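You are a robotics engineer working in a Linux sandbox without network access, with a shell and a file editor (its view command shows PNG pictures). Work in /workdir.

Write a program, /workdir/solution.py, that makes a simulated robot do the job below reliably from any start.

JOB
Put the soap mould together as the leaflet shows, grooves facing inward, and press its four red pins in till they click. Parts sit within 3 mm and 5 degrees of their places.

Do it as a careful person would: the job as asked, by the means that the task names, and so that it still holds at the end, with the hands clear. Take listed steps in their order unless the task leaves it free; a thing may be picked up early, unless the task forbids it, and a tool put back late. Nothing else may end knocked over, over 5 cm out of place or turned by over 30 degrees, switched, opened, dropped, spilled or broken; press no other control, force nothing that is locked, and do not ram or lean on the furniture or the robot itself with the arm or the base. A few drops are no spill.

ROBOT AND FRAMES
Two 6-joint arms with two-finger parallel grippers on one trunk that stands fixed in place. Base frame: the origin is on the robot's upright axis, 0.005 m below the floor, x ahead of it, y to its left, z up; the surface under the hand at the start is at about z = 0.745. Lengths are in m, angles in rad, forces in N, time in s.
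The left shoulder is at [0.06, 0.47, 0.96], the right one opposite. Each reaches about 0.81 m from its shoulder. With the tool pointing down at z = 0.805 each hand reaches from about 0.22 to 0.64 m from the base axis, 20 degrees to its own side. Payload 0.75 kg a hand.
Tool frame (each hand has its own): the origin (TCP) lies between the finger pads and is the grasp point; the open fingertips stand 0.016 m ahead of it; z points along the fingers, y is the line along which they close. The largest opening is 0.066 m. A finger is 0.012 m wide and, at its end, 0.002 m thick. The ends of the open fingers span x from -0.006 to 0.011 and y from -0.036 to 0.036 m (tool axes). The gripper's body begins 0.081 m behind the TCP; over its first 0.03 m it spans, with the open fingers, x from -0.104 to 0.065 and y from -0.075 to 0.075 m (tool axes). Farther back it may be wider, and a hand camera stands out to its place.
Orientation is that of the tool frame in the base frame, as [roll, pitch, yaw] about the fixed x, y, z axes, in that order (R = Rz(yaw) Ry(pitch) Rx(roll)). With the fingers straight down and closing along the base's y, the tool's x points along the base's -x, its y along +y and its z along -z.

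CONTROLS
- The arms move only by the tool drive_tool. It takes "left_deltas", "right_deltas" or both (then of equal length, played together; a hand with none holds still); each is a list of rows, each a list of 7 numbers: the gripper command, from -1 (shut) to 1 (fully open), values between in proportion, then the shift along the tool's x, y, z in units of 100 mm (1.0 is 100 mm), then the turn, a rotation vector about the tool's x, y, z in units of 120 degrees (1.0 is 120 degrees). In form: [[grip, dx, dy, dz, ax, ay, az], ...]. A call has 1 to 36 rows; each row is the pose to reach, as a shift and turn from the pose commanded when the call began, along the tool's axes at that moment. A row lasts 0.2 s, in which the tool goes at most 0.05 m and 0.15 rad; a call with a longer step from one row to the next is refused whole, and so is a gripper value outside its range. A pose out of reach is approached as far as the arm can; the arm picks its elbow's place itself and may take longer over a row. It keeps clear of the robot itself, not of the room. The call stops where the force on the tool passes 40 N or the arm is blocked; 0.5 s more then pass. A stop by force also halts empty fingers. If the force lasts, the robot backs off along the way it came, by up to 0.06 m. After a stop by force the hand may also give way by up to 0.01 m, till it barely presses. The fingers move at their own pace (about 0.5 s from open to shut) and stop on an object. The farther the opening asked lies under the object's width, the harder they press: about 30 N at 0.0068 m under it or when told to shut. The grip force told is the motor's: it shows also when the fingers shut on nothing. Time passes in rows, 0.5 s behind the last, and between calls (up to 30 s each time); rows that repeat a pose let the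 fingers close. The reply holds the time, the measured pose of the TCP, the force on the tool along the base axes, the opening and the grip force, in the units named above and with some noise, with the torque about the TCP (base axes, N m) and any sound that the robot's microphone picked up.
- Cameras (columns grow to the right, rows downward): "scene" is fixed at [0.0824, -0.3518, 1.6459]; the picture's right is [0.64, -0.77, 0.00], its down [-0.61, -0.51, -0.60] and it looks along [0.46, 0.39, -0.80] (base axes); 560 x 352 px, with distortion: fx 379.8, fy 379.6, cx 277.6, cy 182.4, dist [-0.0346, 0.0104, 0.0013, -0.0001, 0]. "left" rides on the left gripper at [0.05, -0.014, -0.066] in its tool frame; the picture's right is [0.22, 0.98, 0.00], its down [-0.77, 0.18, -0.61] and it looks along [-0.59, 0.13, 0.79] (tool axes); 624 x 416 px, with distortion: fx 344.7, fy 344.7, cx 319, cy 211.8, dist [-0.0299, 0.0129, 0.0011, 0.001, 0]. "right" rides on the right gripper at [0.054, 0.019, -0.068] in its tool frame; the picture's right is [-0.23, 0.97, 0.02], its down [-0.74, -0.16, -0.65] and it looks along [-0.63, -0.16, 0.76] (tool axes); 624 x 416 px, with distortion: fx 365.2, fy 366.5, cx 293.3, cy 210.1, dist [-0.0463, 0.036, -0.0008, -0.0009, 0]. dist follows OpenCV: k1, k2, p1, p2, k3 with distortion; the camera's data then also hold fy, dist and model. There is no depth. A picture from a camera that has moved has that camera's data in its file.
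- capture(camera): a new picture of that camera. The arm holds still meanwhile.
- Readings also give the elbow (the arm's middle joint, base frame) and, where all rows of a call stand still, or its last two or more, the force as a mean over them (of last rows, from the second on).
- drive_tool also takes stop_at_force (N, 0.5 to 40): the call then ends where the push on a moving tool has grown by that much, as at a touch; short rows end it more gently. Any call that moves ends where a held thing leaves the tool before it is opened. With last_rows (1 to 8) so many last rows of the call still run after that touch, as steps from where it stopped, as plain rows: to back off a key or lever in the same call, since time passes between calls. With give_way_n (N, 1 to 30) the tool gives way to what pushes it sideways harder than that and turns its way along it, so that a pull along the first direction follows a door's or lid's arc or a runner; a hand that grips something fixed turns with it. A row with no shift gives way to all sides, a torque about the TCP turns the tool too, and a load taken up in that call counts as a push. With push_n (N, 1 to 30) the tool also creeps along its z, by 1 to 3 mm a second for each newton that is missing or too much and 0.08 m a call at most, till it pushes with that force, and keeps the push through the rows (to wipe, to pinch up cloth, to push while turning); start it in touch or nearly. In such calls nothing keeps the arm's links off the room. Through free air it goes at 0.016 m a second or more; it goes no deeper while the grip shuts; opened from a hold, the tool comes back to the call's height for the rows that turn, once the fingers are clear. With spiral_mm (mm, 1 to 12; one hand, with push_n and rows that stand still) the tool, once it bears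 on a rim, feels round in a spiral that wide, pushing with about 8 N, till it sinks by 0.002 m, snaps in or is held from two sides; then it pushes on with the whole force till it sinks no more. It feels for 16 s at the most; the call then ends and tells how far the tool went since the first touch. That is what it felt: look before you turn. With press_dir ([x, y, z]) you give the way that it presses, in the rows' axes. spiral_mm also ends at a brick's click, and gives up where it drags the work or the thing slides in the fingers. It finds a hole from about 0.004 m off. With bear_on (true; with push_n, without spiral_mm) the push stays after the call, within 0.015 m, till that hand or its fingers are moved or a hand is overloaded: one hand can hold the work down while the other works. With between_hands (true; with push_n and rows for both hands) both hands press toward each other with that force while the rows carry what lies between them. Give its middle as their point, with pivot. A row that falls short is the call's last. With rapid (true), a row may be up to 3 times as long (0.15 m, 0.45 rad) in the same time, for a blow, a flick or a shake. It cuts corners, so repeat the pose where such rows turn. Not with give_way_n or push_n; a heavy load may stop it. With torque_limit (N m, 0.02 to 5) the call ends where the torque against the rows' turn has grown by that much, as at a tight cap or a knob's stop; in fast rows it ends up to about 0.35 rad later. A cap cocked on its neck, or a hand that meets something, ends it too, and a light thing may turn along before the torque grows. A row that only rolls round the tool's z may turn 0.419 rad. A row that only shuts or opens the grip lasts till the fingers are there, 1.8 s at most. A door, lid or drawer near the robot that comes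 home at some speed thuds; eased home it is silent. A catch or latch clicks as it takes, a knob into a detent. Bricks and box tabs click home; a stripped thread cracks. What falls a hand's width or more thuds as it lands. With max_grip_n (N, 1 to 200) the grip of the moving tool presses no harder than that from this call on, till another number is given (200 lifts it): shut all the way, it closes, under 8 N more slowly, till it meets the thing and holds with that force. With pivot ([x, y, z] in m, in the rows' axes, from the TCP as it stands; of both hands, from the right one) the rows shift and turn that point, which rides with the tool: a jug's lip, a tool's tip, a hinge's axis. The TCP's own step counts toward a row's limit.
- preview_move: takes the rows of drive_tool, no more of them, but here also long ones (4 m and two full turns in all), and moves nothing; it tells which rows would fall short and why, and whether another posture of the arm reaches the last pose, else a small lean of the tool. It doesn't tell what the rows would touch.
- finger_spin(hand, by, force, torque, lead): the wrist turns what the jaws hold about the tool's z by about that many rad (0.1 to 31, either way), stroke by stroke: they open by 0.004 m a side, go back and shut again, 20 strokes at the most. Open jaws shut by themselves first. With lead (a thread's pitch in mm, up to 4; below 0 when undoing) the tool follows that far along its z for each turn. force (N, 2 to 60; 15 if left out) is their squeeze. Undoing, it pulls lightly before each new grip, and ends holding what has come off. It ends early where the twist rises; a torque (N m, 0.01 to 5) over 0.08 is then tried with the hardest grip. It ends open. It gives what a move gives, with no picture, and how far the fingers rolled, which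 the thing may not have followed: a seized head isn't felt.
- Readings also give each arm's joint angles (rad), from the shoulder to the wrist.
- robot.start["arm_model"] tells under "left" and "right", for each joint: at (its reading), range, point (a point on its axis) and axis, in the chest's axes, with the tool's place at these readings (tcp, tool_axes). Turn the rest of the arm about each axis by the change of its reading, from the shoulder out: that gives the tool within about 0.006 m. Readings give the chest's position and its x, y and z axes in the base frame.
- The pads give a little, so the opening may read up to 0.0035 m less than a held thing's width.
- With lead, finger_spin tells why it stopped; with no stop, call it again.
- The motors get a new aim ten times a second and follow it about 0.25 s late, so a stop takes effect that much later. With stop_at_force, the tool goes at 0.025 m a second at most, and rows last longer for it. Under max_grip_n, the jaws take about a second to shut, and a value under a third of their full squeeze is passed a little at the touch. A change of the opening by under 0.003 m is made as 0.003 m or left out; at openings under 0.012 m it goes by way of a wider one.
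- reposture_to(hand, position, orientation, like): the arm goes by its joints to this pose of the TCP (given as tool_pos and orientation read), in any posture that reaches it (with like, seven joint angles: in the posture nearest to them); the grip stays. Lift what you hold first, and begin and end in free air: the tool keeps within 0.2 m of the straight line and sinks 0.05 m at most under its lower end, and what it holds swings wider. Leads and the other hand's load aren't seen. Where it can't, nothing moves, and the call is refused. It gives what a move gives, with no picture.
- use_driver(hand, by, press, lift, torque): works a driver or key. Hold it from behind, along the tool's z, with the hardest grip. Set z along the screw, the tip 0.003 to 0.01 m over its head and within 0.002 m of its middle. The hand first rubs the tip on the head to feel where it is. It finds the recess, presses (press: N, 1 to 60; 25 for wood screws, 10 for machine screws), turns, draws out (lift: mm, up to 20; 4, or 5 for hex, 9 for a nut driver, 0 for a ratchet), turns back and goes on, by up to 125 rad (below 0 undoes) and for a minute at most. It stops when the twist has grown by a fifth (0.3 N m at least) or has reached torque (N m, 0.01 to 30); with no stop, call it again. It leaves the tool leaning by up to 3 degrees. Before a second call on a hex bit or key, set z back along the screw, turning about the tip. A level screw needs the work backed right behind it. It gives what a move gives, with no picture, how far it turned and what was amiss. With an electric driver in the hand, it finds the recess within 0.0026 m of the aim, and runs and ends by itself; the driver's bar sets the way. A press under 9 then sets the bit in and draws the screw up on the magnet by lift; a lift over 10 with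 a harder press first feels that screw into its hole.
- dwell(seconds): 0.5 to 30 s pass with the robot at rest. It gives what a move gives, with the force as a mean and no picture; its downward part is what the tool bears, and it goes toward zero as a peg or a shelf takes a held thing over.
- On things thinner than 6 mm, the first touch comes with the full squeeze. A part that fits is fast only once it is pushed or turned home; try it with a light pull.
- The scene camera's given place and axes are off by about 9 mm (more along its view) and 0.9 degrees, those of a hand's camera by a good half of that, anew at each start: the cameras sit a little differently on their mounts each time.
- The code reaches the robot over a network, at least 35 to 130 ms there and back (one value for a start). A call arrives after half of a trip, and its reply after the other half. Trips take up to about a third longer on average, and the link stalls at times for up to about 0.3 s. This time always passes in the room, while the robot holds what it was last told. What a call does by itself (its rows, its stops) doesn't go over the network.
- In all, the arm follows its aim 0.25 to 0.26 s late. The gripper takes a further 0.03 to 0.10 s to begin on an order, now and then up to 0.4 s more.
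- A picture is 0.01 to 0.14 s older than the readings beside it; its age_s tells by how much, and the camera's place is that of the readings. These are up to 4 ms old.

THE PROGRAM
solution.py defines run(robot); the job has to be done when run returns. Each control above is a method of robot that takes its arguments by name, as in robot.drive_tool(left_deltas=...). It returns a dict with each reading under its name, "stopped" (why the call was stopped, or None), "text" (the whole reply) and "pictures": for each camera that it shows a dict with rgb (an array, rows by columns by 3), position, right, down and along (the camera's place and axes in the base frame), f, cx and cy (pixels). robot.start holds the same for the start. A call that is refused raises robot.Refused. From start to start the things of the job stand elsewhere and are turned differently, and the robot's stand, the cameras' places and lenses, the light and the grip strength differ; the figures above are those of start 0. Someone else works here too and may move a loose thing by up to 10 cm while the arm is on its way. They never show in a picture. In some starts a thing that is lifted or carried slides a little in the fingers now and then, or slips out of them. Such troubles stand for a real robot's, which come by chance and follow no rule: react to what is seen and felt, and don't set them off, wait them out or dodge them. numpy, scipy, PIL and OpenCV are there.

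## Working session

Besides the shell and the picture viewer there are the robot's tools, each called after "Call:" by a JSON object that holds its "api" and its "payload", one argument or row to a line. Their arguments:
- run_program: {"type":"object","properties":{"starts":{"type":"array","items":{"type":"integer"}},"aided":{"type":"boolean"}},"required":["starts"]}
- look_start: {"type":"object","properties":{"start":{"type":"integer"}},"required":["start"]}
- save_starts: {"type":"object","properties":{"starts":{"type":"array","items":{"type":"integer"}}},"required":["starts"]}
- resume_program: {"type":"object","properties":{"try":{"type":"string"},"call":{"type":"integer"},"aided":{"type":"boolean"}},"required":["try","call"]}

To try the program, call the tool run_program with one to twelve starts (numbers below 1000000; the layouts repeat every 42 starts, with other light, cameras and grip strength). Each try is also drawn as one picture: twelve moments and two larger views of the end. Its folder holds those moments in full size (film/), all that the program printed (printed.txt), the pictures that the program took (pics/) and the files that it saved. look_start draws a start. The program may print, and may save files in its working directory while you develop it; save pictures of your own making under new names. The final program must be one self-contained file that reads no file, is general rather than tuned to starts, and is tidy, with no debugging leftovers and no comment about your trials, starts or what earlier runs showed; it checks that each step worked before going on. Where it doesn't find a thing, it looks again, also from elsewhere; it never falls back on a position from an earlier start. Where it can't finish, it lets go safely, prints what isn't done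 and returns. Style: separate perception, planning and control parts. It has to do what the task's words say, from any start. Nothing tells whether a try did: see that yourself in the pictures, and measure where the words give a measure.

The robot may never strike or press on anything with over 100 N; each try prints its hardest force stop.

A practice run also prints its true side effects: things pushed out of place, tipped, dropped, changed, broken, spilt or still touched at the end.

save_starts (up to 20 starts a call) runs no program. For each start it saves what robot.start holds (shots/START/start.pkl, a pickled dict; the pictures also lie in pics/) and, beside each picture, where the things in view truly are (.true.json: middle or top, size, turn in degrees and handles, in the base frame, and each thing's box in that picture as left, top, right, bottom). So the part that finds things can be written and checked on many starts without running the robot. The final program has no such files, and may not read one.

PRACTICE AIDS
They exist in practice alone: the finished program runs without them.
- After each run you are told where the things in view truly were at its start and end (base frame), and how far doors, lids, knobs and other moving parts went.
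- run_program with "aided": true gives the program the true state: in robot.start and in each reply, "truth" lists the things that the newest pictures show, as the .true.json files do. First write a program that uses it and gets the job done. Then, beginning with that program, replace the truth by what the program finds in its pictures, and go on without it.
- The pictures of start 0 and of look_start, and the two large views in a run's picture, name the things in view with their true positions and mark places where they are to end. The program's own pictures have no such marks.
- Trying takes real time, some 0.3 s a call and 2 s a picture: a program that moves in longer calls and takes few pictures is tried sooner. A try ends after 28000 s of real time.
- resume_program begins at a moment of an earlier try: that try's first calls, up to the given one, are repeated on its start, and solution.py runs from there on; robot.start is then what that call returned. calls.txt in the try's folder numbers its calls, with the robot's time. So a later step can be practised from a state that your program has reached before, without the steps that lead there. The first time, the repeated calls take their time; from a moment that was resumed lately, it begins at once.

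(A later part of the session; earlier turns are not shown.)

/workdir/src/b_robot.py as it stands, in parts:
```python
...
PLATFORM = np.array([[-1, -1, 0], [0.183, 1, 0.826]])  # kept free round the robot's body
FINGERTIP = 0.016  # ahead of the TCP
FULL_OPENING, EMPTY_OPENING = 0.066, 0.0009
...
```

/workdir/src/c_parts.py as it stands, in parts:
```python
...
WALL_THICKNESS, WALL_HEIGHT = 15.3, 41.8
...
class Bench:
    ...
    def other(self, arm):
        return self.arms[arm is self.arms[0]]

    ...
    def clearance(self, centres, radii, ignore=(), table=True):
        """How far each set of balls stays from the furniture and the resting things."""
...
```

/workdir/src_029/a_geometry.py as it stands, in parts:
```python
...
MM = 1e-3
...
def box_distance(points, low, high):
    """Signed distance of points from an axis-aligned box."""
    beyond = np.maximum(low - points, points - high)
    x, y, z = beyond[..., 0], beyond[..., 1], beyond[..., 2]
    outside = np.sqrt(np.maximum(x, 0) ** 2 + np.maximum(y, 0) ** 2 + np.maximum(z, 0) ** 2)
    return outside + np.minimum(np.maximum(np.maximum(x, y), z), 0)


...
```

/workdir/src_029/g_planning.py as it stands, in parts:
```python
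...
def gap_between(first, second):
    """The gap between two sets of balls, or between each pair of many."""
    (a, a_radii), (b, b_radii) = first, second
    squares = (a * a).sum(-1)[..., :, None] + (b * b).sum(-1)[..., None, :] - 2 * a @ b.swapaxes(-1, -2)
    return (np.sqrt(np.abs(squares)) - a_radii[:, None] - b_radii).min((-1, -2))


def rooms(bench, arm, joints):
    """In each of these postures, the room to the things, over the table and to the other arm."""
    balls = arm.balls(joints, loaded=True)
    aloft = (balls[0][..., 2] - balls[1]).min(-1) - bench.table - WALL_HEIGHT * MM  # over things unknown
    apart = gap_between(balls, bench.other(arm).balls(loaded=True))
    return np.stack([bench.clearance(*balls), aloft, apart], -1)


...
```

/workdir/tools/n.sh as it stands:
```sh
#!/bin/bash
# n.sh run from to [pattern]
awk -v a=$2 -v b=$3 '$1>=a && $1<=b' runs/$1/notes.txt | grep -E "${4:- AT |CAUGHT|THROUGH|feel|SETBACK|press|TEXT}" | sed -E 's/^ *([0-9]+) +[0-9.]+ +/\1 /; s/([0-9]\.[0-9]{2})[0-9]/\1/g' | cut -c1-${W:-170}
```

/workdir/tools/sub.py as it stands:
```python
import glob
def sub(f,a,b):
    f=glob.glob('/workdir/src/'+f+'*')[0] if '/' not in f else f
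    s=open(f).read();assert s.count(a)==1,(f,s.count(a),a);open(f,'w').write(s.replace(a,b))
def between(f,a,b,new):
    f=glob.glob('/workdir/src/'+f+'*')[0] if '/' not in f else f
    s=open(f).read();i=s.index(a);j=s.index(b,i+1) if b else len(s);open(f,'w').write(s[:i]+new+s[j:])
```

```bash
cd /workdir && export OPENBLAS_NUM_THREADS=1 && W=200 tools/n.sh 033_start99 380 420 . | head -50; ls runs/033_start99/ck_03[5-9]* runs/033_start99/ck_04[0-2]*
```

```text
380 guide -2.80 [0.1 0.5 -1.5 1.1 0.9 -4.6] -0.39
380 shift [-2.9 0.1 -2.5] [0.3 -0.3 0.1 -0.0 0.1 0.2]
381 guide -2.80 [-0.3 0.2 -3.4 0.7 1.1 -6.6] -1.91
383 load 0.59 0.59 [0.1 -0.1 0.2 1.8 1.0 -1.2] 14.00
383 mould [0.1 0.2 -0.4] [0.0 0.3 0.0 0.6] [-1.4 0.9 -1.4 -0.4] [-1.2 0.7 -1.2 -0.5]
383 AT 41.11 [-0.3 -0.7 -3.4 0.6 -0.1 -6.8] push -1.91 
383 THROUGH short wall 0 41.80 [0.0 0.0] attempt 0
383 shift [-1.5 -0.6 -8.2] [-0.2 0.2 -0.1 -0.1 0.2 0.0]
384 guide 2.20 [0.2 0.1 14.2 0.7 1.0 9.8] -2.74
384 shift [-1.2 -1.2 -7.6] [-0.2 0.2 -0.1 -0.1 0.2 -0.1]
385 guide 2.20 [-0.1 -0.0 10.0 0.4 1.1 4.9] -0.68
385 shift [0.4 -1.7 -3.7] [0.2 -0.2 0.1 -0.0 0.0 -0.3]
386 guide 2.20 [-0.4 -0.5 6.7 0.0 0.2 1.5] 1.08
391 seated short wall 0 [59.5 7.8 4.3 19.3 12.5 11.0 8.7 13.1 11.7 10.2 21.3 56.7 14.7 7.9 5.4 23.1 6.5]
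391 mould [-0.0 -0.1 -1.2] [-0.2 0.4 -0.2 0.5] [-1.4 0.5 -1.4 -0.3] [-0.6 0.6 -0.6 -1.1] [-5.4 1.4 -5.4 -0.8]
391 PLACED short wall 0 False [-5.4 1.4 21.1 -5.4 -0.8 20.6 -5.3 0.5 20.9]
391 CHECKPOINT step3
391 STUCK overhang [-5.3 5.1] across [0.4 0.3] sunk [-0.5 -0.6] splay [-0.1 0.4]
391 COAX [-5.2 0.2 -0.9 -0.1 5.2 -5.1 -0.8 -0.2] short wall [1.0 0.0 0.0] 6.72
391 push plan 2.27 1 0.04 [0.4 -0.5 -0.8] [0.4 -0.7 0.6] [-107.2 -2.1 15.1]
393 watcher 0.96 0.86 [-18.1 157.6 180.2]
396 seated short wall 0 [66.5 9.1 6.8 19.2 9.2 2.6 6.6 7.6 2.2 9.6 23.1 61.8 14.5 9.3 7.3 20.1 8.9]
396 mould [0.1 0.0 -0.3] [-0.4 0.2 -0.4 0.0] [-1.5 0.1 -1.5 -0.4] [-0.6 0.6 -0.6 -1.1] [-5.5 1.8 -5.5 -0.5]
396 PLACED short wall 0 False [-5.5 1.8 21.2 -5.5 -0.5 21.4 -5.5 0.7 21.3]
397 settle [-0.0 -1.5 -2.1 -0.1 2.8 -3.8] 0.40
397 shift [-0.0 5.3 3.1] [-0.0 0.0 -0.0 0.1 0.0 -0.1]
398 settle [0.1 -1.1 -0.5 7.6 7.6 -6.2] -0.35
399 settle [-1.2 -0.8 1.9 3.1 -7.3 1.8] 2.63
400 TEXT None ["right hand out of reach, approached as far as the arm can: row 6 (row 6: the arm would meet the robot's body; short by 0.00 m and 0.0 rad)"]
400 pushed -3.55 [-3.1 2.4 6.0] [-2.9 -7.6 5.9]
400 shift [-0.9 0.2 -0.4] [0.1 -0.4 -0.1 0.1 -0.3 -0.1]
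401 pushed -3.55 [-3.1 2.4 6.0] [-4.1 -8.4 5.7]
401 pushed -3.55 [-4.1 -8.4 5.7]
405 seated short wall 0 [11.9 69.5 6.8 22.9 69.4 4.9 -0.5 1.8 5.0 17.2 4.6 8.7 18.0 69.2 6.0 31.4 69.3]
405 mould [0.4 -0.1 1.4] [-0.8 0.2 -0.8 -0.2] [-1.2 -0.2 -1.2 0.1] [-0.6 0.6 -0.6 -1.1] [0.2 0.3 0.2 -1.5]
405 PLACED short wall 0 True [0.2 0.3 0.3 0.2 -1.5 1.2 0.1 0.4 0.7]
405 CHECKPOINT step4
405 costs [4.8 5.5 4.8 4.9 1.2 5.5 1.1 1.4]
405 ROUTE 1.1 pin pick L h57 a60u at [428.1 204.0]
407 follow pin 1 0.58 [0.4 -0.3 -0.0 -0.0 -0.3 -4.1]
409 follow pin 1 0.65 [-0.4 0.7 -0.0 0.0 0.1 -4.0]
410 settle [-0.1 -0.4 0.8 1.0 -12.2 -7.3] -0.10
411 settle [1.0 -1.1 -1.0 0.5 5.4 -3.0] 1.69
411 shift [1.6 0.3 1.7] [-0.3 -0.1 0.1 0.1 0.0 -0.1]
412 settle [-0.4 -1.1 0.3 3.2 1.5 -1.7] 0.91
412 shift [0.4 0.8 -0.1] [-0.4 -0.4 0.2 0.1 0.0 -0.0]
413 settle [-1.0 -0.9 0.2 3.2 1.3 -1.4] -0.52
414 grip 17.50 18.78 32.90
415 CHECKPOINT step4
415 costs [0.5 9.9 0.5 1.5 4.8 5.5 4.8 4.9]
runs/033_start99/ck_0353_step3.pkl
runs/033_start99/ck_0357_over.pkl
runs/033_start99/ck_0391_step3.pkl
runs/033_start99/ck_0405_step4.pkl
runs/033_start99/ck_0415_step4.pkl
runs/033_start99/ck_0420_over.pkl
```

```bash
cd /workdir && export OPENBLAS_NUM_THREADS=1 && cat > tmp/e.py <<'EOF'
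exec(open('tools/sub.py').read())
sub('g_','''    """In each of these postures, the room to the things, over the table and to the other arm."""
    balls = arm.balls(joints, loaded=True)
    aloft = (balls[0][..., 2] - balls[1]).min(-1) - bench.table - WALL_HEIGHT * MM  # over things unknown
    apart = gap_between(balls, bench.other(arm).balls(loaded=True))
    return np.stack([bench.clearance(*balls), aloft, apart], -1)
''','''    """In each posture, the room to the things, over the table, to the arm's post and the other arm."""
    centres, radii = balls = arm.balls(joints, loaded=True)
    shoulder = arm.mount[:3, 3]
    aloft = (centres[..., 2] - radii).min(-1) - bench.table - WALL_HEIGHT * MM  # over things unknown
    off_post = (box_distance(centres, shoulder * [1, 1, 0], shoulder) - radii).min(-1) - POST_RADIUS
    apart = gap_between(balls, bench.other(arm).balls(loaded=True))
    return np.stack([bench.clearance(*balls), aloft, off_post, apart], -1)
''')
sub('b_','''FINGERTIP = 0.016''','''POST_RADIUS = 0.08  # likewise round the post under each shoulder
FINGERTIP = 0.016''')
EOF
python tmp/e.py; cat src/d_*.py
```

```text
# ==================================================================================================
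# Perception: fitting the models' edges to pictures
# ==================================================================================================

# Log colour to brightness, red against green, and yellow against blue.
OPPONENT = np.array([[1 / 3, 1 / 3, 1 / 3], [1.2, -1.2, 0], [0.5, 0.5, -1]], np.float32)
# Passes of a fit: how many pixels to search across each edge, and the shrinking match widths.
FINE = ((5, (2, 1.5, 1)), (3, (1, 0.8, 0.8)))
WIDE = ((12, (6, 5, 4, 3, 2)),) + FINE
CAMERA_SLACK = (0.6 * MM, 0.002)  # how far a calibrated camera may be from where it is reckoned

# How materials look: where each of the three tones, taken against the mat, fades in and out.
LOOKS = {"mat": ((-1.0, -0.6, 0.4, 0.7), (-9, -8, -0.16, -0.08), (-0.25, -0.15, 0.15, 0.3)),
         "wall": ((-0.4, 0.5, 8, 9), (-0.1, 0.0, 0.65, 0.85), (0.12, 0.25, 8, 9)),
         "white": ((-0.2, 0.7, 8, 9), (-0.2, -0.1, 0.12, 0.22), (-0.2, -0.1, 0.12, 0.22)),
         "blue": ((-0.8, 0.5, 8, 9), (-9, -8, -0.15, -0.05), (-9, -8, -0.17, -0.08)),
         "block": ((-9, -8, 0.6, 0.9), (0.0, 0.1, 0.65, 0.85), (-0.1, 0.05, 0.6, 0.8)),
         "red": ((-1.6, -1.0, 8, 9), (0.55, 0.85, 8, 9), (-9, -8, 1.5, 2.0))}


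def tone(rgb):
    return np.log(np.asarray(rgb, np.float32) + 12) @ OPPONENT.T


TONES = tone(list(COLOURS.values()))


def is_white(tones):
    return length(tones[..., 1:] - TONES[MATERIAL["white"], 1:]) < 0.01


def spread(position, angle):
    """Covariance of a twist that is equally unsure in all directions."""
    return np.diag([position ** 2] * 3 + [angle ** 2] * 3)


def flat_spread(position, yaw, height=0.05 * MM, tilt=1e-4):
    """Covariance of the twist of a thing that stands on a level surface."""
    return np.diag(np.square([position, position, height, tilt, tilt, yaw]))


def camera_pose(picture):
    axes = np.array([picture["right"], picture["down"], picture["along"]]).T
    return frame(Rotation.from_matrix(axes).as_matrix(), picture["position"])


class View:
    """A picture with its camera's pose and a mask of where the robot hides the table."""

    def __init__(self, picture, arms, arm=None):
        self.rgb = np.ascontiguousarray(picture["rgb"], np.uint8)
        self.focal = np.array([picture["f"], picture.get("fy", picture["f"])])
        self.centre = np.array([picture["cx"], picture["cy"]])
        self.distortion = np.array(picture.get("dist", np.zeros(5)))
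        self.arm, self.reckoned = arm, camera_pose(picture)
        self.postures = {each: (each.joints, each.opening) for each in arms}
        self.reckon()

    @property
    def joints(self):
        return self.postures[self.arm][0]

    def reckon(self):
        """Works out the camera's pose and the mask from the arms' present calibration."""
        self.pose = self.reckoned = self.arm.camera(self.joints) if self.arm else self.reckoned
        self.hidden = np.zeros(self.rgb.shape[:2], np.uint8)
        for arm, posture in self.postures.items():
            self.hide(arm, *posture)
        self.hidden = cv2.dilate(self.hidden, np.ones((7, 7), np.uint8))
        self.hidden[:2] = self.hidden[-2:] = self.hidden[:, :2] = self.hidden[:, -2:] = 1

    def hide(self, arm, joints, opening):
        tool, heights = arm.tool(joints), np.linspace(FINGER[0, 0], FINGER[-1, 0], 16)
        for finger in finger_points(opening, heights):
            pixels, depth = self.project(apply(tool, finger).reshape(4, -1, 3))
            for k in range(len(heights) - 1):
                corners = pixels[:, k:k + 2][depth[:, k:k + 2] > 0.004]
                if len(corners) > 2:
                    hull = cv2.convexHull(np.round(corners).astype(np.int32))
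                    cv2.fillConvexPoly(self.hidden, hull, 1)
                    cv2.polylines(self.hidden, [hull], True, 1, 7 if arm is self.arm else 1)
        if arm is not self.arm:
            centres, radii = arm.balls(joints, opening)
            body = apply(inverse(tool), centres)[:, 2] < -0.065
            for pixel, depth, radius in zip(*self.project(centres[body]), radii[body]):
                if depth > radius:
                    size = 1.1 * radius * self.focal[0] / depth
                    cv2.circle(self.hidden, (int(pixel[0]), int(pixel[1])), int(size), 1, -1)

    def pixels(self, local):
        """Where points given in the camera's frame fall in the picture."""
        depth = np.maximum(local[..., 2], 1e-3)
        x, y = local[..., 0] / depth, local[..., 1] / depth
        k1, k2, p1, p2, k3 = self.distortion
        r = np.minimum(x * x + y * y, 1.8)
        gain, near = 1 + r * (k1 + r * (k2 + r * k3)), r < 1.8
        bent = np.stack([x * gain + near * (2 * p1 * x * y + p2 * (r + 2 * x * x)),
                         y * gain + near * (p1 * (r + 2 * y * y) + 2 * p2 * x * y)], -1)
        return bent * self.focal + self.centre

    def project(self, points):
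        local = (points - self.pose[:3, 3]) @ self.pose[:3, :3]
        return self.pixels(local), local[..., 2]

    def shows(self, pixels):
        rows, columns = self.hidden.shape
        u = np.clip(pixels[..., 0] + 0.5, 0, columns - 1).astype(int)
        v = np.clip(pixels[..., 1] + 0.5, 0, rows - 1).astype(int)
        return self.hidden[v, u] == 0

    def cover(self, parts):
        """A mask of where some parts lie in the picture."""
        mask = np.zeros(self.hidden.shape, np.float32)
        for pixels, depth in (self.project(part.corners) for part in parts):
            if depth.min() > 0.02:
                cv2.fillConvexPoly(mask, cv2.convexHull(np.int32(pixels)), 1)
        return mask

    def colours(self, pixels):
        return cv2.remap(self.rgb, pixels.astype(np.float32), None, cv2.INTER_LINEAR,
                         borderMode=cv2.BORDER_REPLICATE).astype(np.float32)

    def likeness(self, material):
        """How much each pixel looks like a material, from 0 to 1."""
        tones = tone(cv2.GaussianBlur(self.rgb, (0, 0), 2 if material == "mat" else 0.6))
        tint = self.arm.tint if self.arm else 0
        tones[..., 1] -= tint / 2  # as likely the camera's as the mat's own
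        pallor = max(tint / 2 - 0.02, 0)
        green = tones[::4, ::4][(tones[::4, ::4, 1] < pallor - 0.1) & (self.hidden[::4, ::4] == 0)]
        tones -= (np.median(green, 0) if len(green) > 200 else TONES[MATERIAL["mat"]]) * [1, 0, 0.6]
        tones[..., 1] -= pallor * (material == "mat")
        tones[self.rgb[..., 0] > 244, 1:] += 0.13 * (material == "wall")  # overexposed wood looks pale
        fades = [np.interp(tones[..., k], bounds, (0, 1, 1, 0)) for k, bounds in enumerate(LOOKS[material])]
        return np.prod(fades, 0, np.float32)


def cast_rays(eye, rays, parts):
    """How far each ray goes till it meets a part, and the tone expected there."""
    reach, tones = np.full(len(rays), np.inf), np.tile(TONES[MATERIAL["mat"]], (len(rays), 1))
    for part in parts:
        shape, axes = part.shape, part.pose[:3, :3]
        origin, local = (eye - part.pose[:3, 3]) @ axes / part.scale, rays @ axes / part.scale + 1e-12
        near = np.nonzero(box_entry(origin, local, shape.low, shape.high)[0] < reach)[0]
        if not len(near):
            continue
        entry, by_axis = box_entry(origin, local[near, None], shape.boxes[:, 0], shape.boxes[:, 1])
        first = np.nonzero(entry.min(1) < reach[near])[0]
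        box, hit = entry[first].argmin(1), near[first]
        reach[hit], axis = entry[first, box], by_axis[first, box].argmax(1)
        level = origin[axis] + local[hit, axis] * reach[hit]
        recessed = (level > shape.low[axis] + 1e-4) & (level < shape.high[axis] - 1e-4)
        tones[hit] = TONES[shape.materials[box]]
        tones[hit, 0] -= (np.abs(axes[2, axis]) < 0.5) * (0.5 + 0.35 * recessed)
    return reach, tones


class Trace:
    """A part's visible edge samples in one view, with the picture's edges found across them."""

    def __init__(self, view, part, scene, radius):
        self.view, self.part, self.radius = view, part, radius
        eye = view.pose[:3, 3]
        blockers = [p for p in scene if p is not part] + ([] if part.kind == "pin" else [part])
        rows = part.shape.outline(apply(inverse(part.pose), eye) / part.scale)
        points = apply(part.pose, rows[:, :3] * part.scale)
        pixels, depth = view.project(points)
        tangents, rays = rows[:, 3:6] @ part.pose[:3, :3].T, unit(points - eye)
        across = np.cross(tangents, rays)
        keep = np.nonzero(view.shows(pixels) & (depth > 0.02) & (length(across) > 0.25))[0]
        if len(keep):
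            keep = keep[cast_rays(eye, rays[keep], blockers)[0] > length(points[keep] - eye) - 0.6 * MM]
        self.count = len(keep)
        if not self.count:
            return
        rows, points, rays, across = rows[keep], points[keep], rays[keep], across[keep]
        aside = unit(across) * 1.5 / view.focal[0]
        left, right = np.split(cast_rays(eye, np.r_[rays + aside, rays - aside], blockers)[1], 2)
        paint = rows[:, 7].astype(int)
        left[paint != UNPAINTED] = TONES[paint[paint != UNPAINTED]]
        self.local, self.origin = rows[:, :3], pixels[keep]
        self.weight = rows[:, 6] * length(across) * (length(left - right) > 0.05)
        self.weight[is_white(left) & is_white(right)] *= 0.5
        along = unit(view.project(points + 1e-4 * tangents[keep])[0] - self.origin)
        coarseness = np.maximum(part.shape.softness * view.focal[0] / depth[keep, None], 1)
        self.normal = along[:, ::-1] * [1, -1] / coarseness
        self.find_edges(along * coarseness, left[:, None], right[:, None])

    def find_edges(self, along, left, right):
        """Rates colour steps across each sample by how well they agree with the expected step."""
        steps = span(self.radius + 2, 0.5)
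        line = self.origin[:, None] + along[:, None, ::-1] * [1, -1] * steps[:, None]
        profile = sum(self.view.colours(line + k * along[:, None]) for k in (-0.8, 0, 0.8)) / 3
        after, before = (profile[:, 4:] + profile[:, 3:-1]) / 2, (profile[:, :-4] + profile[:, 1:-3]) / 2
        change = (2 * (after - before) / (after + before + 24)) @ OPPONENT.T
        size = length(change) + 1e-6
        expected, least = left - right, 0.0
        if self.part.kind == "pin":  # it is glossy, and may show against anything
            expected, least = (left - tone(before)) * [0.25, 1, 1], 0.25
        agreement = np.clip(((change * unit(expected)).sum(2) / size - 0.1) / 0.6, least, 1)
        response = agreement * size ** 2 / (size ** 2 + 0.01) * self.view.shows(line[:, 2:-2])
        self.response = response[:, 1:-1]
        slope = length(after - before)
        a, b, c = slope[:, :-2], slope[:, 1:-1], slope[:, 2:]
        peak = (b > a) & (b >= c)
        place = np.where(peak, steps[3:-3] + 0.25 * (a - c) / np.minimum(a - 2 * b + c, -1e-6), 999)
        best = np.argsort(-self.response * peak, axis=1)[:, :4]
        self.strength = np.take_along_axis(self.response * peak, best, 1)
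        self.place = np.take_along_axis(place, best, 1)

    def match(self, width):
        """Pairs each sample with an edge; gives the misses in pixels and how much each counts."""
        view = self.view
        self.points = apply(self.part.pose, self.local * self.part.scale)
        pixels, depth = view.project(self.points)
        misses = ((pixels - self.origin) * self.normal).sum(1)[:, None] - self.place
        belief = self.strength * np.exp(-0.5 * np.minimum((misses / width) ** 2, 60))
        best = np.arange(self.count), belief.argmax(1)
        slant = (self.points - view.pose[:3, 3]) @ view.pose[:3, :2] / depth[:, None]
        pull = np.c_[self.normal, -(self.normal * slant).sum(1)] * (view.focal[0] / depth)[:, None]
        self.pull = pull @ view.pose[:3, :3].T
        return misses[best], self.weight * belief[best] ** 2 / (belief.sum(1) + 0.05)

    def slopes(self, pivot):
        """How the last misses change when the part moves by a twist about the pivot."""
        return np.c_[self.pull, np.cross(self.points - pivot, self.pull)]


def trace_all(views, parts, scene, radius):
    traces = (Trace(view, part, scene, radius) for view in views for part in parts)
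    return [trace for trace in traces if trace.count]


@dataclass
class Fit:
    """How well the pictures bear out a fit."""
    traces: list
    information: np.ndarray  # from the pictures alone, on the twists of the groups, then the views

    def evidence(self, *parts, width=1.0):
        """The weight of the edge samples that were found, and of all that should show."""
        traces = [t for t in self.traces if not parts or t.part in parts]
        return sum(t.match(width)[1].sum() for t in traces), sum(t.weight.sum() for t in traces)

    def quality(self, *parts):
        found, expected = self.evidence(*parts)
        return found / (expected + 15)


def fit(views, scene, groups=(), fixed=(), passes=FINE, slack=CAMERA_SLACK):
    """Adjusts the views' poses and those of some groups of parts until the edges agree.

    A group is a list of parts that move as one, with the covariance of its first part's twist.
    The fixed parts only serve to place the cameras; the scene's parts may hide others.
    """
    slot = {part: k for k, (parts, _) in enumerate(groups) for part in parts}
    movers = [parts[0] for parts, _ in groups] + list(views)
    homes = [parts[0].pose for parts, _ in groups] + [view.reckoned for view in views]
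    priors = np.linalg.inv([covariance for _, covariance in groups] + [spread(*slack)] * len(views))
    blocks = np.arange(6 * len(movers)).reshape(-1, 6)
    for radius, widths in passes:
        traces = trace_all(views, [*slot, *fixed], scene, radius)
        for width in widths:
            normal, push = np.zeros((blocks.size, blocks.size)), np.zeros(blocks.size)
            for trace in traces:
                miss, weight = trace.match(width)
                slopes, block = -trace.slopes(trace.view.pose[:3, 3]), blocks[movers.index(trace.view)]
                if trace.part in slot:
                    k = slot[trace.part]
                    slopes, block = np.c_[slopes, trace.slopes(movers[k].pose[:3, 3])], np.r_[block, blocks[k]]
                weighted = slopes.T * weight / width ** 2
                normal[np.ix_(block, block)] += weighted @ slopes
                push[block] -= weighted @ miss
            information = normal.copy()
            strays = offset(np.array([mover.pose for mover in movers]), np.array(homes))
            for block, prior, stray in zip(blocks, priors, strays):
                normal[np.ix_(block, block)] += prior
                push[block] -= prior @ stray
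            twists = np.linalg.solve(normal, push).reshape(-1, 6)
            for (parts, _), twist in zip(groups, twists):
                move_together(parts, nudge(parts[0].pose, twist))
            for view, twist in zip(views, twists[len(groups):]):
                view.pose = nudge(view.pose, twist)
    return Fit(traces, information)


def move_together(parts, pose):
    """Gives the first part this pose, and carries the others along."""
    motion = pose @ inverse(parts[0].pose)
    for part in parts[1:]:
        part.pose = motion @ part.pose
    parts[0].pose = pose


def best_twist(views, parts, scene, twists, pivot, radius, blur=2):
    """Of many small twists of some parts about a pivot, the one that lays most edges on edges."""
    traces = trace_all(views, parts, scene, radius)
    if not traces:
        return np.zeros(6)
    for trace in traces:
        trace.match(1.0)
    slopes = np.concatenate([trace.slopes(pivot) for trace in traces])
    response = np.concatenate([trace.response * trace.weight[:, None] for trace in traces])
    stride = 1 + len(slopes) * len(twists) // 4_000_000
    slopes, response = slopes[::stride], response[::stride].astype(np.float32)
    response = cv2.GaussianBlur(cv2.dilate(response, np.ones((1, 2 * blur + 1))), (4 * blur + 1, 1), blur)
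    response[:, [0, -1]] = 0
    column = np.clip(2 * (twists @ slopes.T + radius) + 0.5, 0, response.shape[1] - 1).astype(np.int16)
    modesty = 1 - 0.08 * length(twists / (np.abs(twists).max(0) + 1e-3))
    return twists[(response[np.arange(len(slopes)), column].sum(1) * modesty).argmax()]
```

```bash
cd /workdir && cat src/e_*.py
```

```text
# ==================================================================================================
# Perception: finding things on the table, and calibrating the arms
# ==================================================================================================

WORKSPACE = np.array([[0.16, -0.72], [0.86, 0.72]])  # the part of the table that the arms can reach


class TopView:
    """A level plane laid out as a grid, with x along its rows."""

    def __init__(self, height, step, area=WORKSPACE):
        self.height, self.step, self.corner = height, step, area[0]
        xs, ys = (np.arange(low, high, step) for low, high in area.T)
        self.points = grid(xs, ys, [height]).reshape(len(xs), len(ys), 3).swapaxes(0, 1)

    def layers(self, views, image_of):
        """Each view's image laid on the plane, and where it shows the plane at all."""
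        for view in views:
            pixels = view.project(self.points)[0].astype(np.float32)
            yield cv2.remap(image_of(view), pixels, None, cv2.INTER_LINEAR), view.shows(pixels)

    def blend(self, views, image_of, doubt=1e-3):
        total, count = 0, doubt
        for layer, shows in self.layers(views, image_of):
            shows = shows.reshape(shows.shape + (1,) * (layer.ndim - 2))
            total, count = total + layer * shows, count + shows
        return (total / count).astype(np.float32)

    def likeness(self, views, material):
        return self.blend(views, lambda view: view.likeness(material), doubt=0.3)

    def on_table(self, bench):
        inside = np.zeros(self.points.shape[:2], np.uint8)
        cv2.fillConvexPoly(inside, np.int32((bench.outline - self.corner) / self.step), 1)
        return cv2.dilate(inside, np.ones((int(0.03 / self.step),) * 2)) > 0

    def vacant(self, bench):
        """Where the plane lies outside the things that are known."""
        known = [part for part in bench.resting if part.kind != "holder"]
        return np.all([part.distance(self.points) > 0.002 for part in known], 0)

    def scan(self, layer, template, yaws, count=1, spacing=0.01):
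        """The best (score, pose) pairs for a template, which scores means of the layer over boxes."""
        rows, columns = layer.shape[:2]
        finds = []
        for yaw in yaws:
            spin = turn("z", -yaw)[:2, :2]
            corners = grid((0, columns), (0, rows)) @ spin.T
            start, size = corners.min(0), np.ptp(corners, axis=0).astype(int)
            turned = cv2.warpAffine(layer, np.c_[spin, -start], tuple(size))

            def mean(size_x, size_y, x=0.0, y=0.0):
                box = tuple(int(side / self.step / 2) * 2 + 1 for side in (size_x, size_y))
                return np.roll(cv2.blur(turned, box), (-round(y / self.step), -round(x / self.step)), (0, 1))

            score = template(mean)
            for _ in range(min(count, 6)):
                _, best, _, (u, v) = cv2.minMaxLoc(score)
                x, y = ((u, v) + start) @ spin * self.step + self.corner
                finds.append((best, shift(x, y, self.height) @ turn("z", yaw)))
                along, across = int(0.1 / self.step), int(spacing / self.step)
                score[max(v - across, 0):v + across + 1, max(u - along, 0):u + along] = -np.inf
        return distinct(finds, count, spacing)


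def distinct(finds, count, spacing):
    """The best of some (score, pose) pairs, leaving out those that lie along a better one."""
    kept = []
    for score, pose in sorted(finds, key=lambda find: -find[0]):
        apart = (np.abs(inverse(other) @ pose) for _, other in kept)
        if len(kept) < count and not any(d[0, 3] < 0.1 and d[1, 3] < spacing and d[1, 0] < 0.25 for d in apart):
            kept.append((score, pose))
    return kept


def find_base(views, table):
    """The base's rough pose: a white rectangle in a wooden border."""
    (board_x, board_y, height), (liner_x, liner_y, _) = np.array([BOARD, LINER]) * MM

    def template(mean):
        inside, scores = mean(0.85 * liner_x, 0.85 * liner_y), []
        for sign in (-1, 1):
            for border in (mean(0.025, liner_y, x=sign * (board_x + liner_x) / 4),
                           mean(liner_x, 0.025, y=sign * (board_y + liner_y) / 4)):
                step = border - inside
                scores.append(np.minimum(step[..., 1] + step[..., 2], 3 * step[..., 1]))
                scores.append(0.5 - step[..., 0])
        return np.min(scores, 0) + 0.5 * np.mean(scores[::2], 0) - 2 * length(inside[..., 1:])

    top = TopView(table + height, 0.004, WORKSPACE * [1, 0.6])
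    layer = top.blend(views, lambda view: tone(view.rgb))
    score, pose = top.scan(layer, template, np.arange(-180, 0, 3) * DEG)[0]
    note("base", score, pose[:3, 3] / MM)  #DBG
    return Part("base", shift(z=-height) @ pose, 1.0) if score > 0.5 else None


def sight_base(view, base, reach):
    """Places a camera by the base alone; gives the weights of its twist, or None if it fails."""
    steps = span(reach, 0.008)
    spins = grid(steps, steps, span(0.6 * reach, 0.025))
    twists = np.array([np.r_[0, 0, depth, spin] for depth in span(0.1 * reach, 0.016) for spin in spins])
    twists = (twists.reshape(-1, 3) @ view.pose[:3, :3].T).reshape(-1, 6)
    radius = int(1.3 * reach * view.focal[0])
    view.pose = nudge(view.pose, -best_twist([view], [base], [base], twists, view.pose[:3, 3], radius, 4))
    result = fit([view], [base], fixed=[base], passes=WIDE, slack=(0.01, 0.04))
    view.quality = result.quality()  #DBG
    if result.quality() < 0.45:
        return None
    covariance = np.linalg.inv(0.1 * result.information + np.eye(6)) + spread(0.25 * MM, 0.001)
    return np.linalg.cholesky(np.linalg.inv(covariance)).T


def adjust_arms(arms, base, sightings):
    """Fits the arms' errors and the base's pose and scale to the sightings; gives their misfits."""
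    views, weights = zip(*sightings)
    seen = inverse(base.pose) @ np.array([view.pose for view in views])
    seen[:, :3, 3] /= base.scale
    joints, home, trust = np.array([view.joints for view in views]), base.pose, np.ones((len(views), 1))
    spreads = np.r_[np.tile(ERROR_SPREAD, len(arms)), 0.1, 0.1, 0.1, 0.3, 0.04]

    def misfits(values):
        *errors, x, y, z, yaw, growth = values * spreads
        base.pose, base.scale = nudge(home, (x, y, z, 0, 0, yaw)), 1 + growth
        reckoned = np.empty_like(seen)
        for arm, own in zip(arms, np.reshape(errors, (len(arms), -1))):
            arm.set_errors(own)
            taken = [view.arm is arm for view in views]
            reckoned[taken] = arm.camera(joints[taken])
        measured = base.pose @ frame(seen[:, :3, :3], seen[:, :3, 3] * base.scale)
        return np.einsum("nij,nj->ni", weights, offset(reckoned, measured))

    values = np.concatenate([arm.errors for arm in arms] + [[0, 0, 0, 0, base.scale - 1]]) / spreads
    for tolerance in (100, 30, 10, 5, 4, 4):
        values = least_squares(lambda v: np.r_[(trust * misfits(v)).ravel(), v], values, max_nfev=4).x
        misfit = length(misfits(values))
        trust = (1 + (misfit[:, None] / tolerance) ** 2) ** -0.5
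    return misfit


def calibrate(arms, base, views):
    """Calibrates the arms on pictures of the bare base; gives the views that bear it out."""
    agreeing = []
    for reach in (0.15, 0.05, 0.01):
        for view in views:
            view.reckon()
        sightings = [(view, sight_base(view, base, reach)) for view in views]
        sightings = [(view, weights) for view, weights in sightings if weights is not None]
        if sightings:
            misfit = adjust_arms(arms, base, sightings)
            agreeing = [view for (view, _), miss in zip(sightings, misfit) if miss < 6]
            note("cal", len(views), len(sightings), len(agreeing), np.median(misfit), base.scale)  #DBG
    for view in views:
        view.reckon()
    return agreeing


def find_tint(views, base):
    """How much redder than usual the mat round the base looks in one camera's views."""
    points, tones = apply(base.pose, grid(span(0.2, 0.01), span(0.17, 0.01), [0])), []
    for view in views:
        pixels = view.project(points[base.distance(points) > 0.02])[0]
        colours = np.mean([view.colours((pixels + step)[None])[0] for step in grid(*[span(2, 2)] * 2)], 0)
        tones += list(tone(colours[view.shows(pixels)]))
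    redness = [red for _, red, yellow in tones if abs(yellow) < 0.28]
    return np.quantile(redness, 0.3) + 0.26 if redness else 0


def find_outline(views, bench):
    """The outline of the mat that covers the table, as far as it has been seen."""
    top = TopView(bench.table, 0.005, WORKSPACE + [[-0.1, 0], [0.1, 0]])
    mat = cv2.morphologyEx(np.uint8(top.likeness(views, "mat") > 0.5), cv2.MORPH_OPEN, np.ones((5, 5)))
    patches = cv2.connectedComponents(cv2.dilate(mat, np.ones((7, 7))))[1] * mat
    large = np.bincount(patches.ravel())[patches] > 1500
    points = np.r_[top.points[(mat > 0) & large][:, :2], bench.outline, [bench.base.middle[:2]]]
    return cv2.convexHull(points.astype(np.float32))[:, 0]


def find_fence(outline):
    """The table's right end, along which the room's wall runs, as an outward normal and a distance."""
    normals = turn("z", np.arange(-115, -64) * DEG)[:, :3, 0]
    resting_arm = grid((-0.05, 0.3), [-0.57])
    distances = (np.r_[outline, resting_arm] @ normals[:, :2].T).max(0)
    nearest = np.argmin(distances - normals @ [0.5, -0.3, 0])
    return normals[nearest], distances[nearest]


def find_leaflet(views, bench):
    """The leaflet, by its foot: a long line behind the base with white beyond it and none before."""
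    def template(mean):
        return np.minimum(*[mean(0.18, 0.02, x, 0.012) - mean(0.18, 0.02, x, -0.012) for x in (-0.1, 0.1)])

    top = TopView(bench.table, 0.005, WORKSPACE + [[0.3, 0], [0.1, 0]])
    layer = top.likeness(views, "white") * (bench.base.distance(top.points) > 0.005)
    score, pose = top.scan(layer, template, np.arange(-130, -49, 2.5) * DEG)[0]
    note("leaflet", score)  #DBG
    foot = pose if score > 0.15 else bench.base.pose @ shift(y=0.14)
    return Part("leaflet", foot @ turn("x", -LEAFLET_LEAN) @ shift(y=LEAFLET[1] / 2 * MM), 1.0)


def closest_views(views, part, count):
    """The views that show most of a part."""
    points = apply(part.pose, part.balls()[:, :3])
    worth = [(view.shows(pixels) * (depth > 0.03) / length(points - view.pose[:3, 3])).mean()
             for view in views for pixels, depth in [view.project(points)]]
    return [views[k] for k in np.argsort(worth)[::-1][:count] if worth[k] > 0]


def try_pose(views, parts, scene, covariance, twists=None):
    """Fits a guess at the pose of some parts, leaving the views as they are; gives its quality."""
    poses, pose = [view.pose for view in views], parts[0].pose
    if twists is not None:
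        move_together(parts, nudge(pose, best_twist(views, parts, scene, twists, pose[:3, 3], 24)))
    quality = fit(views, scene, [(parts, covariance)]).quality()
    for view, pose in zip(views, poses):
        view.pose = pose
    return quality


def sliding_twists(pose, along, across, yaw, lean=0.0):
    """All combinations of some steps along a pose, across it, round it and about a divider's top edge."""
    steps = grid(along, across, [0], span(lean, 0.05), [0], yaw)
    steps[:, 1] += steps[:, 3] * DIVIDER_HEIGHT * MM
    return apply(turn("z", yaw_of(pose)), steps.reshape(-1, 3)).reshape(-1, 6)


def slot_lean(part):
    """How far a part may lean because it stands loosely in the holder."""
    return 0.15 * ("divider" in part.kind and part.pose[2, 2] > 0.9)


def lacking(bench, kind):
    return len(SEATS.get(kind, [None])) - sum(part.kind == kind for part in bench.parts)


def adopt(bench, guesses, least):
    """Takes on the best of some (quality, part) guesses, as far as they are lacking and have room."""
    note("guesses", guesses[0][1].kind if guesses else "", np.sort([q for q, _ in guesses])[::-1][:12] * 100)  #DBG
    for quality, part in sorted(guesses, key=lambda guess: -guess[0]):
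        solids = [other for other in bench.resting if other.kind not in ("holder", "leaflet")]
        overlap, part.quality = -min(0.6 * part.size.min(), 0.003 if part.askew else 0.005), quality
        if quality > least and lacking(bench, part.kind) and min(map(part.gap_to, solids)) > overlap:
            bench.parts.append(part)


def bar_template(size_x, size_y):
    def template(mean):
        flanks = [mean(size_x, 0.004, y=sign * (size_y / 2 + 0.004)) for sign in (-1, 1)]
        ends = [mean(0.016, size_y, x=sign * (size_x / 2 + 0.012)) for sign in (-1, 1)]
        return mean(size_x, 0.8 * size_y) - 0.4 * sum(flanks) - 0.1 * sum(ends)

    return template


def guess_bars(views, bench, kind, floor=0.0, rolls=(0,)):
    """Guesses at walls, dividers or the block, resting on a floor and rolled about their length."""
    scale, shape = bench.base.scale, SHAPES[kind]
    centring = shift(z=-shape.high[2] * scale / 2)
    size_x, size_y, size_z = np.abs(apply(turn("x", rolls[0]), shape.high - shape.low)) * scale
    flips, rolls = grid((0, np.pi) if "wall" in kind else [0], rolls).T
    attitudes = shift(z=-size_z / 2) @ turn("z", flips) @ turn("x", rolls) @ centring
    top, guesses = TopView(bench.table + floor + size_z, 0.002), []
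    layer = top.likeness(views, shape.material) * top.vacant(bench)
    layer *= bench.base.distance(top.points - [0, 0, size_z - 0.004]) > 0.003
    layer[~top.on_table(bench)] = 0.5  # so that the table's border doesn't pass for a bar
    yaws = np.arange(0, 180, 1.5) * DEG
    for score, pose in top.scan(layer, bar_template(size_x, size_y), yaws, lacking(bench, kind) + 6):
        rough = Part(kind, pose @ attitudes[0], scale)
        near = closest_views(views, rough, 5)
        twists = sliding_twists(pose, span(0.016, 0.002), span(0.003, 0.001), span(0.021, 0.007), slot_lean(rough))
        for slide in (0, -0.03, 0.03) if score > 0.15 and near else ():
            parts = [Part(kind, each, scale) for each in pose @ shift(slide) @ attitudes]
            qualities = [try_pose(near, [part], bench.parts, part_spread(part), twists) for part in parts]
            guesses += zip(qualities, parts)
            if max(qualities) > 0.6:
                break
    return guesses


def guess_attitudes(views, bench, kind, middle):
    """(quality, bar) pairs for a bar that lies about a level pose, sloping a little and rolled anyhow."""
    scale = bench.base.scale
    centring = shift(z=-SHAPES[kind].high[2] * scale / 2)
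    near = closest_views(views, Part(kind, middle @ centring, scale), 5)
    steps = grid(span(0.016, 0.008), span(0.012, 0.003), span(0.012, 0.004), [0], span(0.2, 0.05), span(0.05, 0.025))
    twists = (steps.reshape(-1, 3) @ middle[:3, :3].T).reshape(-1, 6)

    def attempt(pose, twists):
        part = Part(kind, pose @ centring, scale, askew=True)
        try_pose(near, [part], bench.parts, part_spread(part), twists)
        slides = np.outer(span(0.018, 0.0015), np.r_[part.pose[:3, 0], 0, 0, 0])
        return try_pose(near, [part], bench.parts, part_spread(part), slides) - 0.05, part

    rough = [attempt(middle @ turn("x", roll), twists) for roll in np.arange(0, 180, 20) * DEG if near]
    halves = inverse(centring) @ turn("z", [0, 0, np.pi, np.pi]) @ turn("x", [0, np.pi, 0, np.pi])
    best = sorted(rough, key=lambda guess: guess[0])[-2:]
    return [attempt(pose, None) for _, part in best for pose in part.pose @ halves]


def guess_fallen(views, bench, kind):
    """Guesses at a wall or divider that lies on other things or leans on them."""
    shape, spots, guesses = SHAPES[kind], [], []
    alike = [part for part in bench.resting if part.shape.material == shape.material]
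    images = {view: view.likeness(shape.material) ** 2 * (1 - 0.6 * view.cover(alike)) for view in views}
    for height in np.arange(0.003, 0.07, 0.008):
        top = TopView(bench.table + height, 0.003)
        layer = top.blend(views, images.get, 0.3) * top.vacant(bench) * top.on_table(bench)
        for width in (0.01, 0.036):
            spots += top.scan(layer, bar_template(2 * shape.high[0], width), np.arange(0, 180, 3) * DEG, 4)
    for _, middle in distinct(spots, 8, 0.02):
        guesses += guess_attitudes(views, bench, kind, middle)
    return guesses


def part_spread(part):
    """How unsure the pose of a part is that has just been found, or was left alone for a while."""
    if part.kind == "pin":
        lying = abs(part.pose[2, 2] - PIN_SLOPE) < 0.02
        return flat_spread(0.004, 0.15, 0.3 * MM if lying else 1 * MM, 0.004 if lying else 0.05)
    if part.askew:
        return spread(0.003, 0.08)
    lean = np.r_[0, 0, 0, part.pose[:3, 0]] * slot_lean(part) / 3
    return flat_spread(0.003, 0.02, 0.3 * MM, 0.01 if "divider" in part.kind else 0.002) + np.outer(lean, lean)


def find_heads(views, bench, heights, count):
    """The reddest small spots at some heights over the table."""
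    tops, heads = [TopView(bench.table + height, 0.004) for height in heights], []
    layers = [top.likeness(views, "red") for top in tops]
    redness = np.array([(cv2.GaussianBlur(layer, (0, 0), 1.3) - cv2.GaussianBlur(layer, (0, 0), 5))
                        * top.vacant(bench) * top.on_table(bench) for top, layer in zip(tops, layers)])
    points = np.array([top.points for top in tops])
    while len(heads) < count and redness.max() > 0.2:
        heads.append(points.reshape(-1, 3)[redness.argmax()])
        apart = points - heads[-1]
        redness[length(apart[..., :2]) < 0.016 + 0.3 * np.abs(apart[..., 2])] = 0
    return heads


def guess_shafts(views, bench, head, slopes):
    """(quality, pin) pairs for a head, with the shaft in the directions that fit best."""
    scale = bench.base.scale
    to_point = shift(z=(HEAD_LENGTH / 2 - PIN_LENGTH) * MM * scale)
    pins = [Part("pin", shift(*head) @ turn("z", yaw) @ turn("y", np.pi / 2 - slope) @ to_point, scale)
            for yaw, slope in grid(np.arange(0, 360, 8) * DEG, slopes)]
    near = closest_views(views, pins[0], 4)
    pins.sort(key=lambda pin: -edge_mark(near, pin))
    doubt = spread(0.003, 0.1) if len(slopes) > 1 else part_spread(pins[0])
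    return [(try_pose(near, [pin], bench.parts, doubt) - 0.05 * (len(slopes) > 1), pin) for pin in pins[:3]]


def guess_pins(views, bench):
    """Guesses at pins that lie flat on the table, or lean on something, or lie on it."""
    count, guesses = lacking(bench, "pin"), []
    for head in find_heads(views, bench, [HEAD_RADIUS * MM * bench.base.scale], 2 * count):
        guesses += guess_shafts(views, bench, head, [PIN_SLOPE])
    for head in find_heads(views, bench, np.arange(10, 80, 10) * MM, 2 * count):
        steepest = np.arcsin(min((head[2] - bench.table) / (PIN_LENGTH - HEAD_LENGTH / 2) / MM, 1))
        if steepest > 0.25:
            guesses += guess_shafts(views, bench, head, np.linspace(0, steepest, int(steepest / 0.3) + 2))
    return guesses


def edge_mark(views, part, scene=()):
    """A quick rating of how well a part's outline lies near edges in the pictures."""
    traces = trace_all(views, [part], scene, 4)
    return sum(trace.match(2.5)[1].sum() for trace in traces) / (sum(t.weight.sum() for t in traces) + 30)


def place_holder(views, bench):
    """The holder, which stands crosswise under the middles of the upright dividers, if there are any."""
    dividers = [part for part in bench.loose if "divider" in part.kind and part.pose[2, 2] > 0.9]
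    if not dividers:
        return []
    x, y, _ = np.mean([part.middle for part in dividers], 0)
    pose = shift(x, y, bench.table) @ turn("z", yaw_of(dividers[0].pose) + np.pi / 2)
    holders = [Part("holder", pose @ shift(slide), bench.base.scale)
               for slide in span(0.014 * (6 - len(dividers)), 0.014)]
    return [max(holders, key=lambda holder: edge_mark(closest_views(views, holder, 4), holder, dividers))]


def colour_misfit(masks, part):
    """How badly a bar agrees with where views show its colour: it should do so up to its ends, not beyond."""
    x, _, z = part.size
    inside = apply(part.pose, grid(span(0.45 * x, 0.09 * x), [0], (0.2 * z, 0.5 * z, 0.8 * z)))
    beyond = apply(part.pose, grid((-x / 2 - 0.02, x / 2 + 0.02), [0], [z / 2]))
    alike = shown = 1e-3
    for view in closest_views(list(masks), part, 6):
        pixels = view.project(np.r_[inside, beyond])[0]
        mask = cv2.remap(masks[view], np.float32([pixels]), None, cv2.INTER_NEAREST)[0]
        alike, shown = alike + mask * view.shows(pixels), shown + view.shows(pixels)
    return 0.5 * (1 - alike[:-2].sum() / shown[:-2].sum()) + 0.2 * (alike / (shown + 0.1))[-2:].max() ** 3


def find_bars(views, bench, kinds, floor):
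    """Finds the bars of some kinds: those that stand on a floor and, if any are in doubt, those that fell."""
    known, guesses = list(bench.parts), []
    masks = {kind: {view: cv2.dilate(np.uint8(view.likeness(SHAPES[kind].material) > 0.15), np.ones((3, 3)))
                    for view in views} for kind in kinds}
    searches = (lambda kind: guess_bars(views, bench, kind, floor),
                lambda kind: guess_bars(views, bench, kind, rolls=(np.pi / 2, -np.pi / 2)),
                lambda kind: guess_fallen(views, bench, kind) if lacking(bench, kind) else [])
    for search in searches:
        if any(lacking(bench, kind) for kind in kinds):
            guesses += [(quality + 0.08 - colour_misfit(masks[kind], part), part)
                        for kind in kinds for quality, part in search(kind) if quality > 0.3]
            bench.parts = list(known)
            adopt(bench, guesses, 0.52)
    adopt(bench, guesses, 0.33)


def find_stock(views, bench):
    """Finds all the loose things anew."""
    bench.parts = [part for part in bench.parts if part not in bench.loose]
    review_mould(views, bench)
    find_bars(views, bench, ("long wall", "short wall"), 0)
    find_bars(views, bench, ("long divider", "short divider"), HOLDER_FLOOR * MM)
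    bench.parts += place_holder(views, bench)
    adopt(bench, guess_bars(views, bench, "block", rolls=(0, np.pi / 2)), 0.3)
    adopt(bench, guess_pins(views, bench), 0.3)
```

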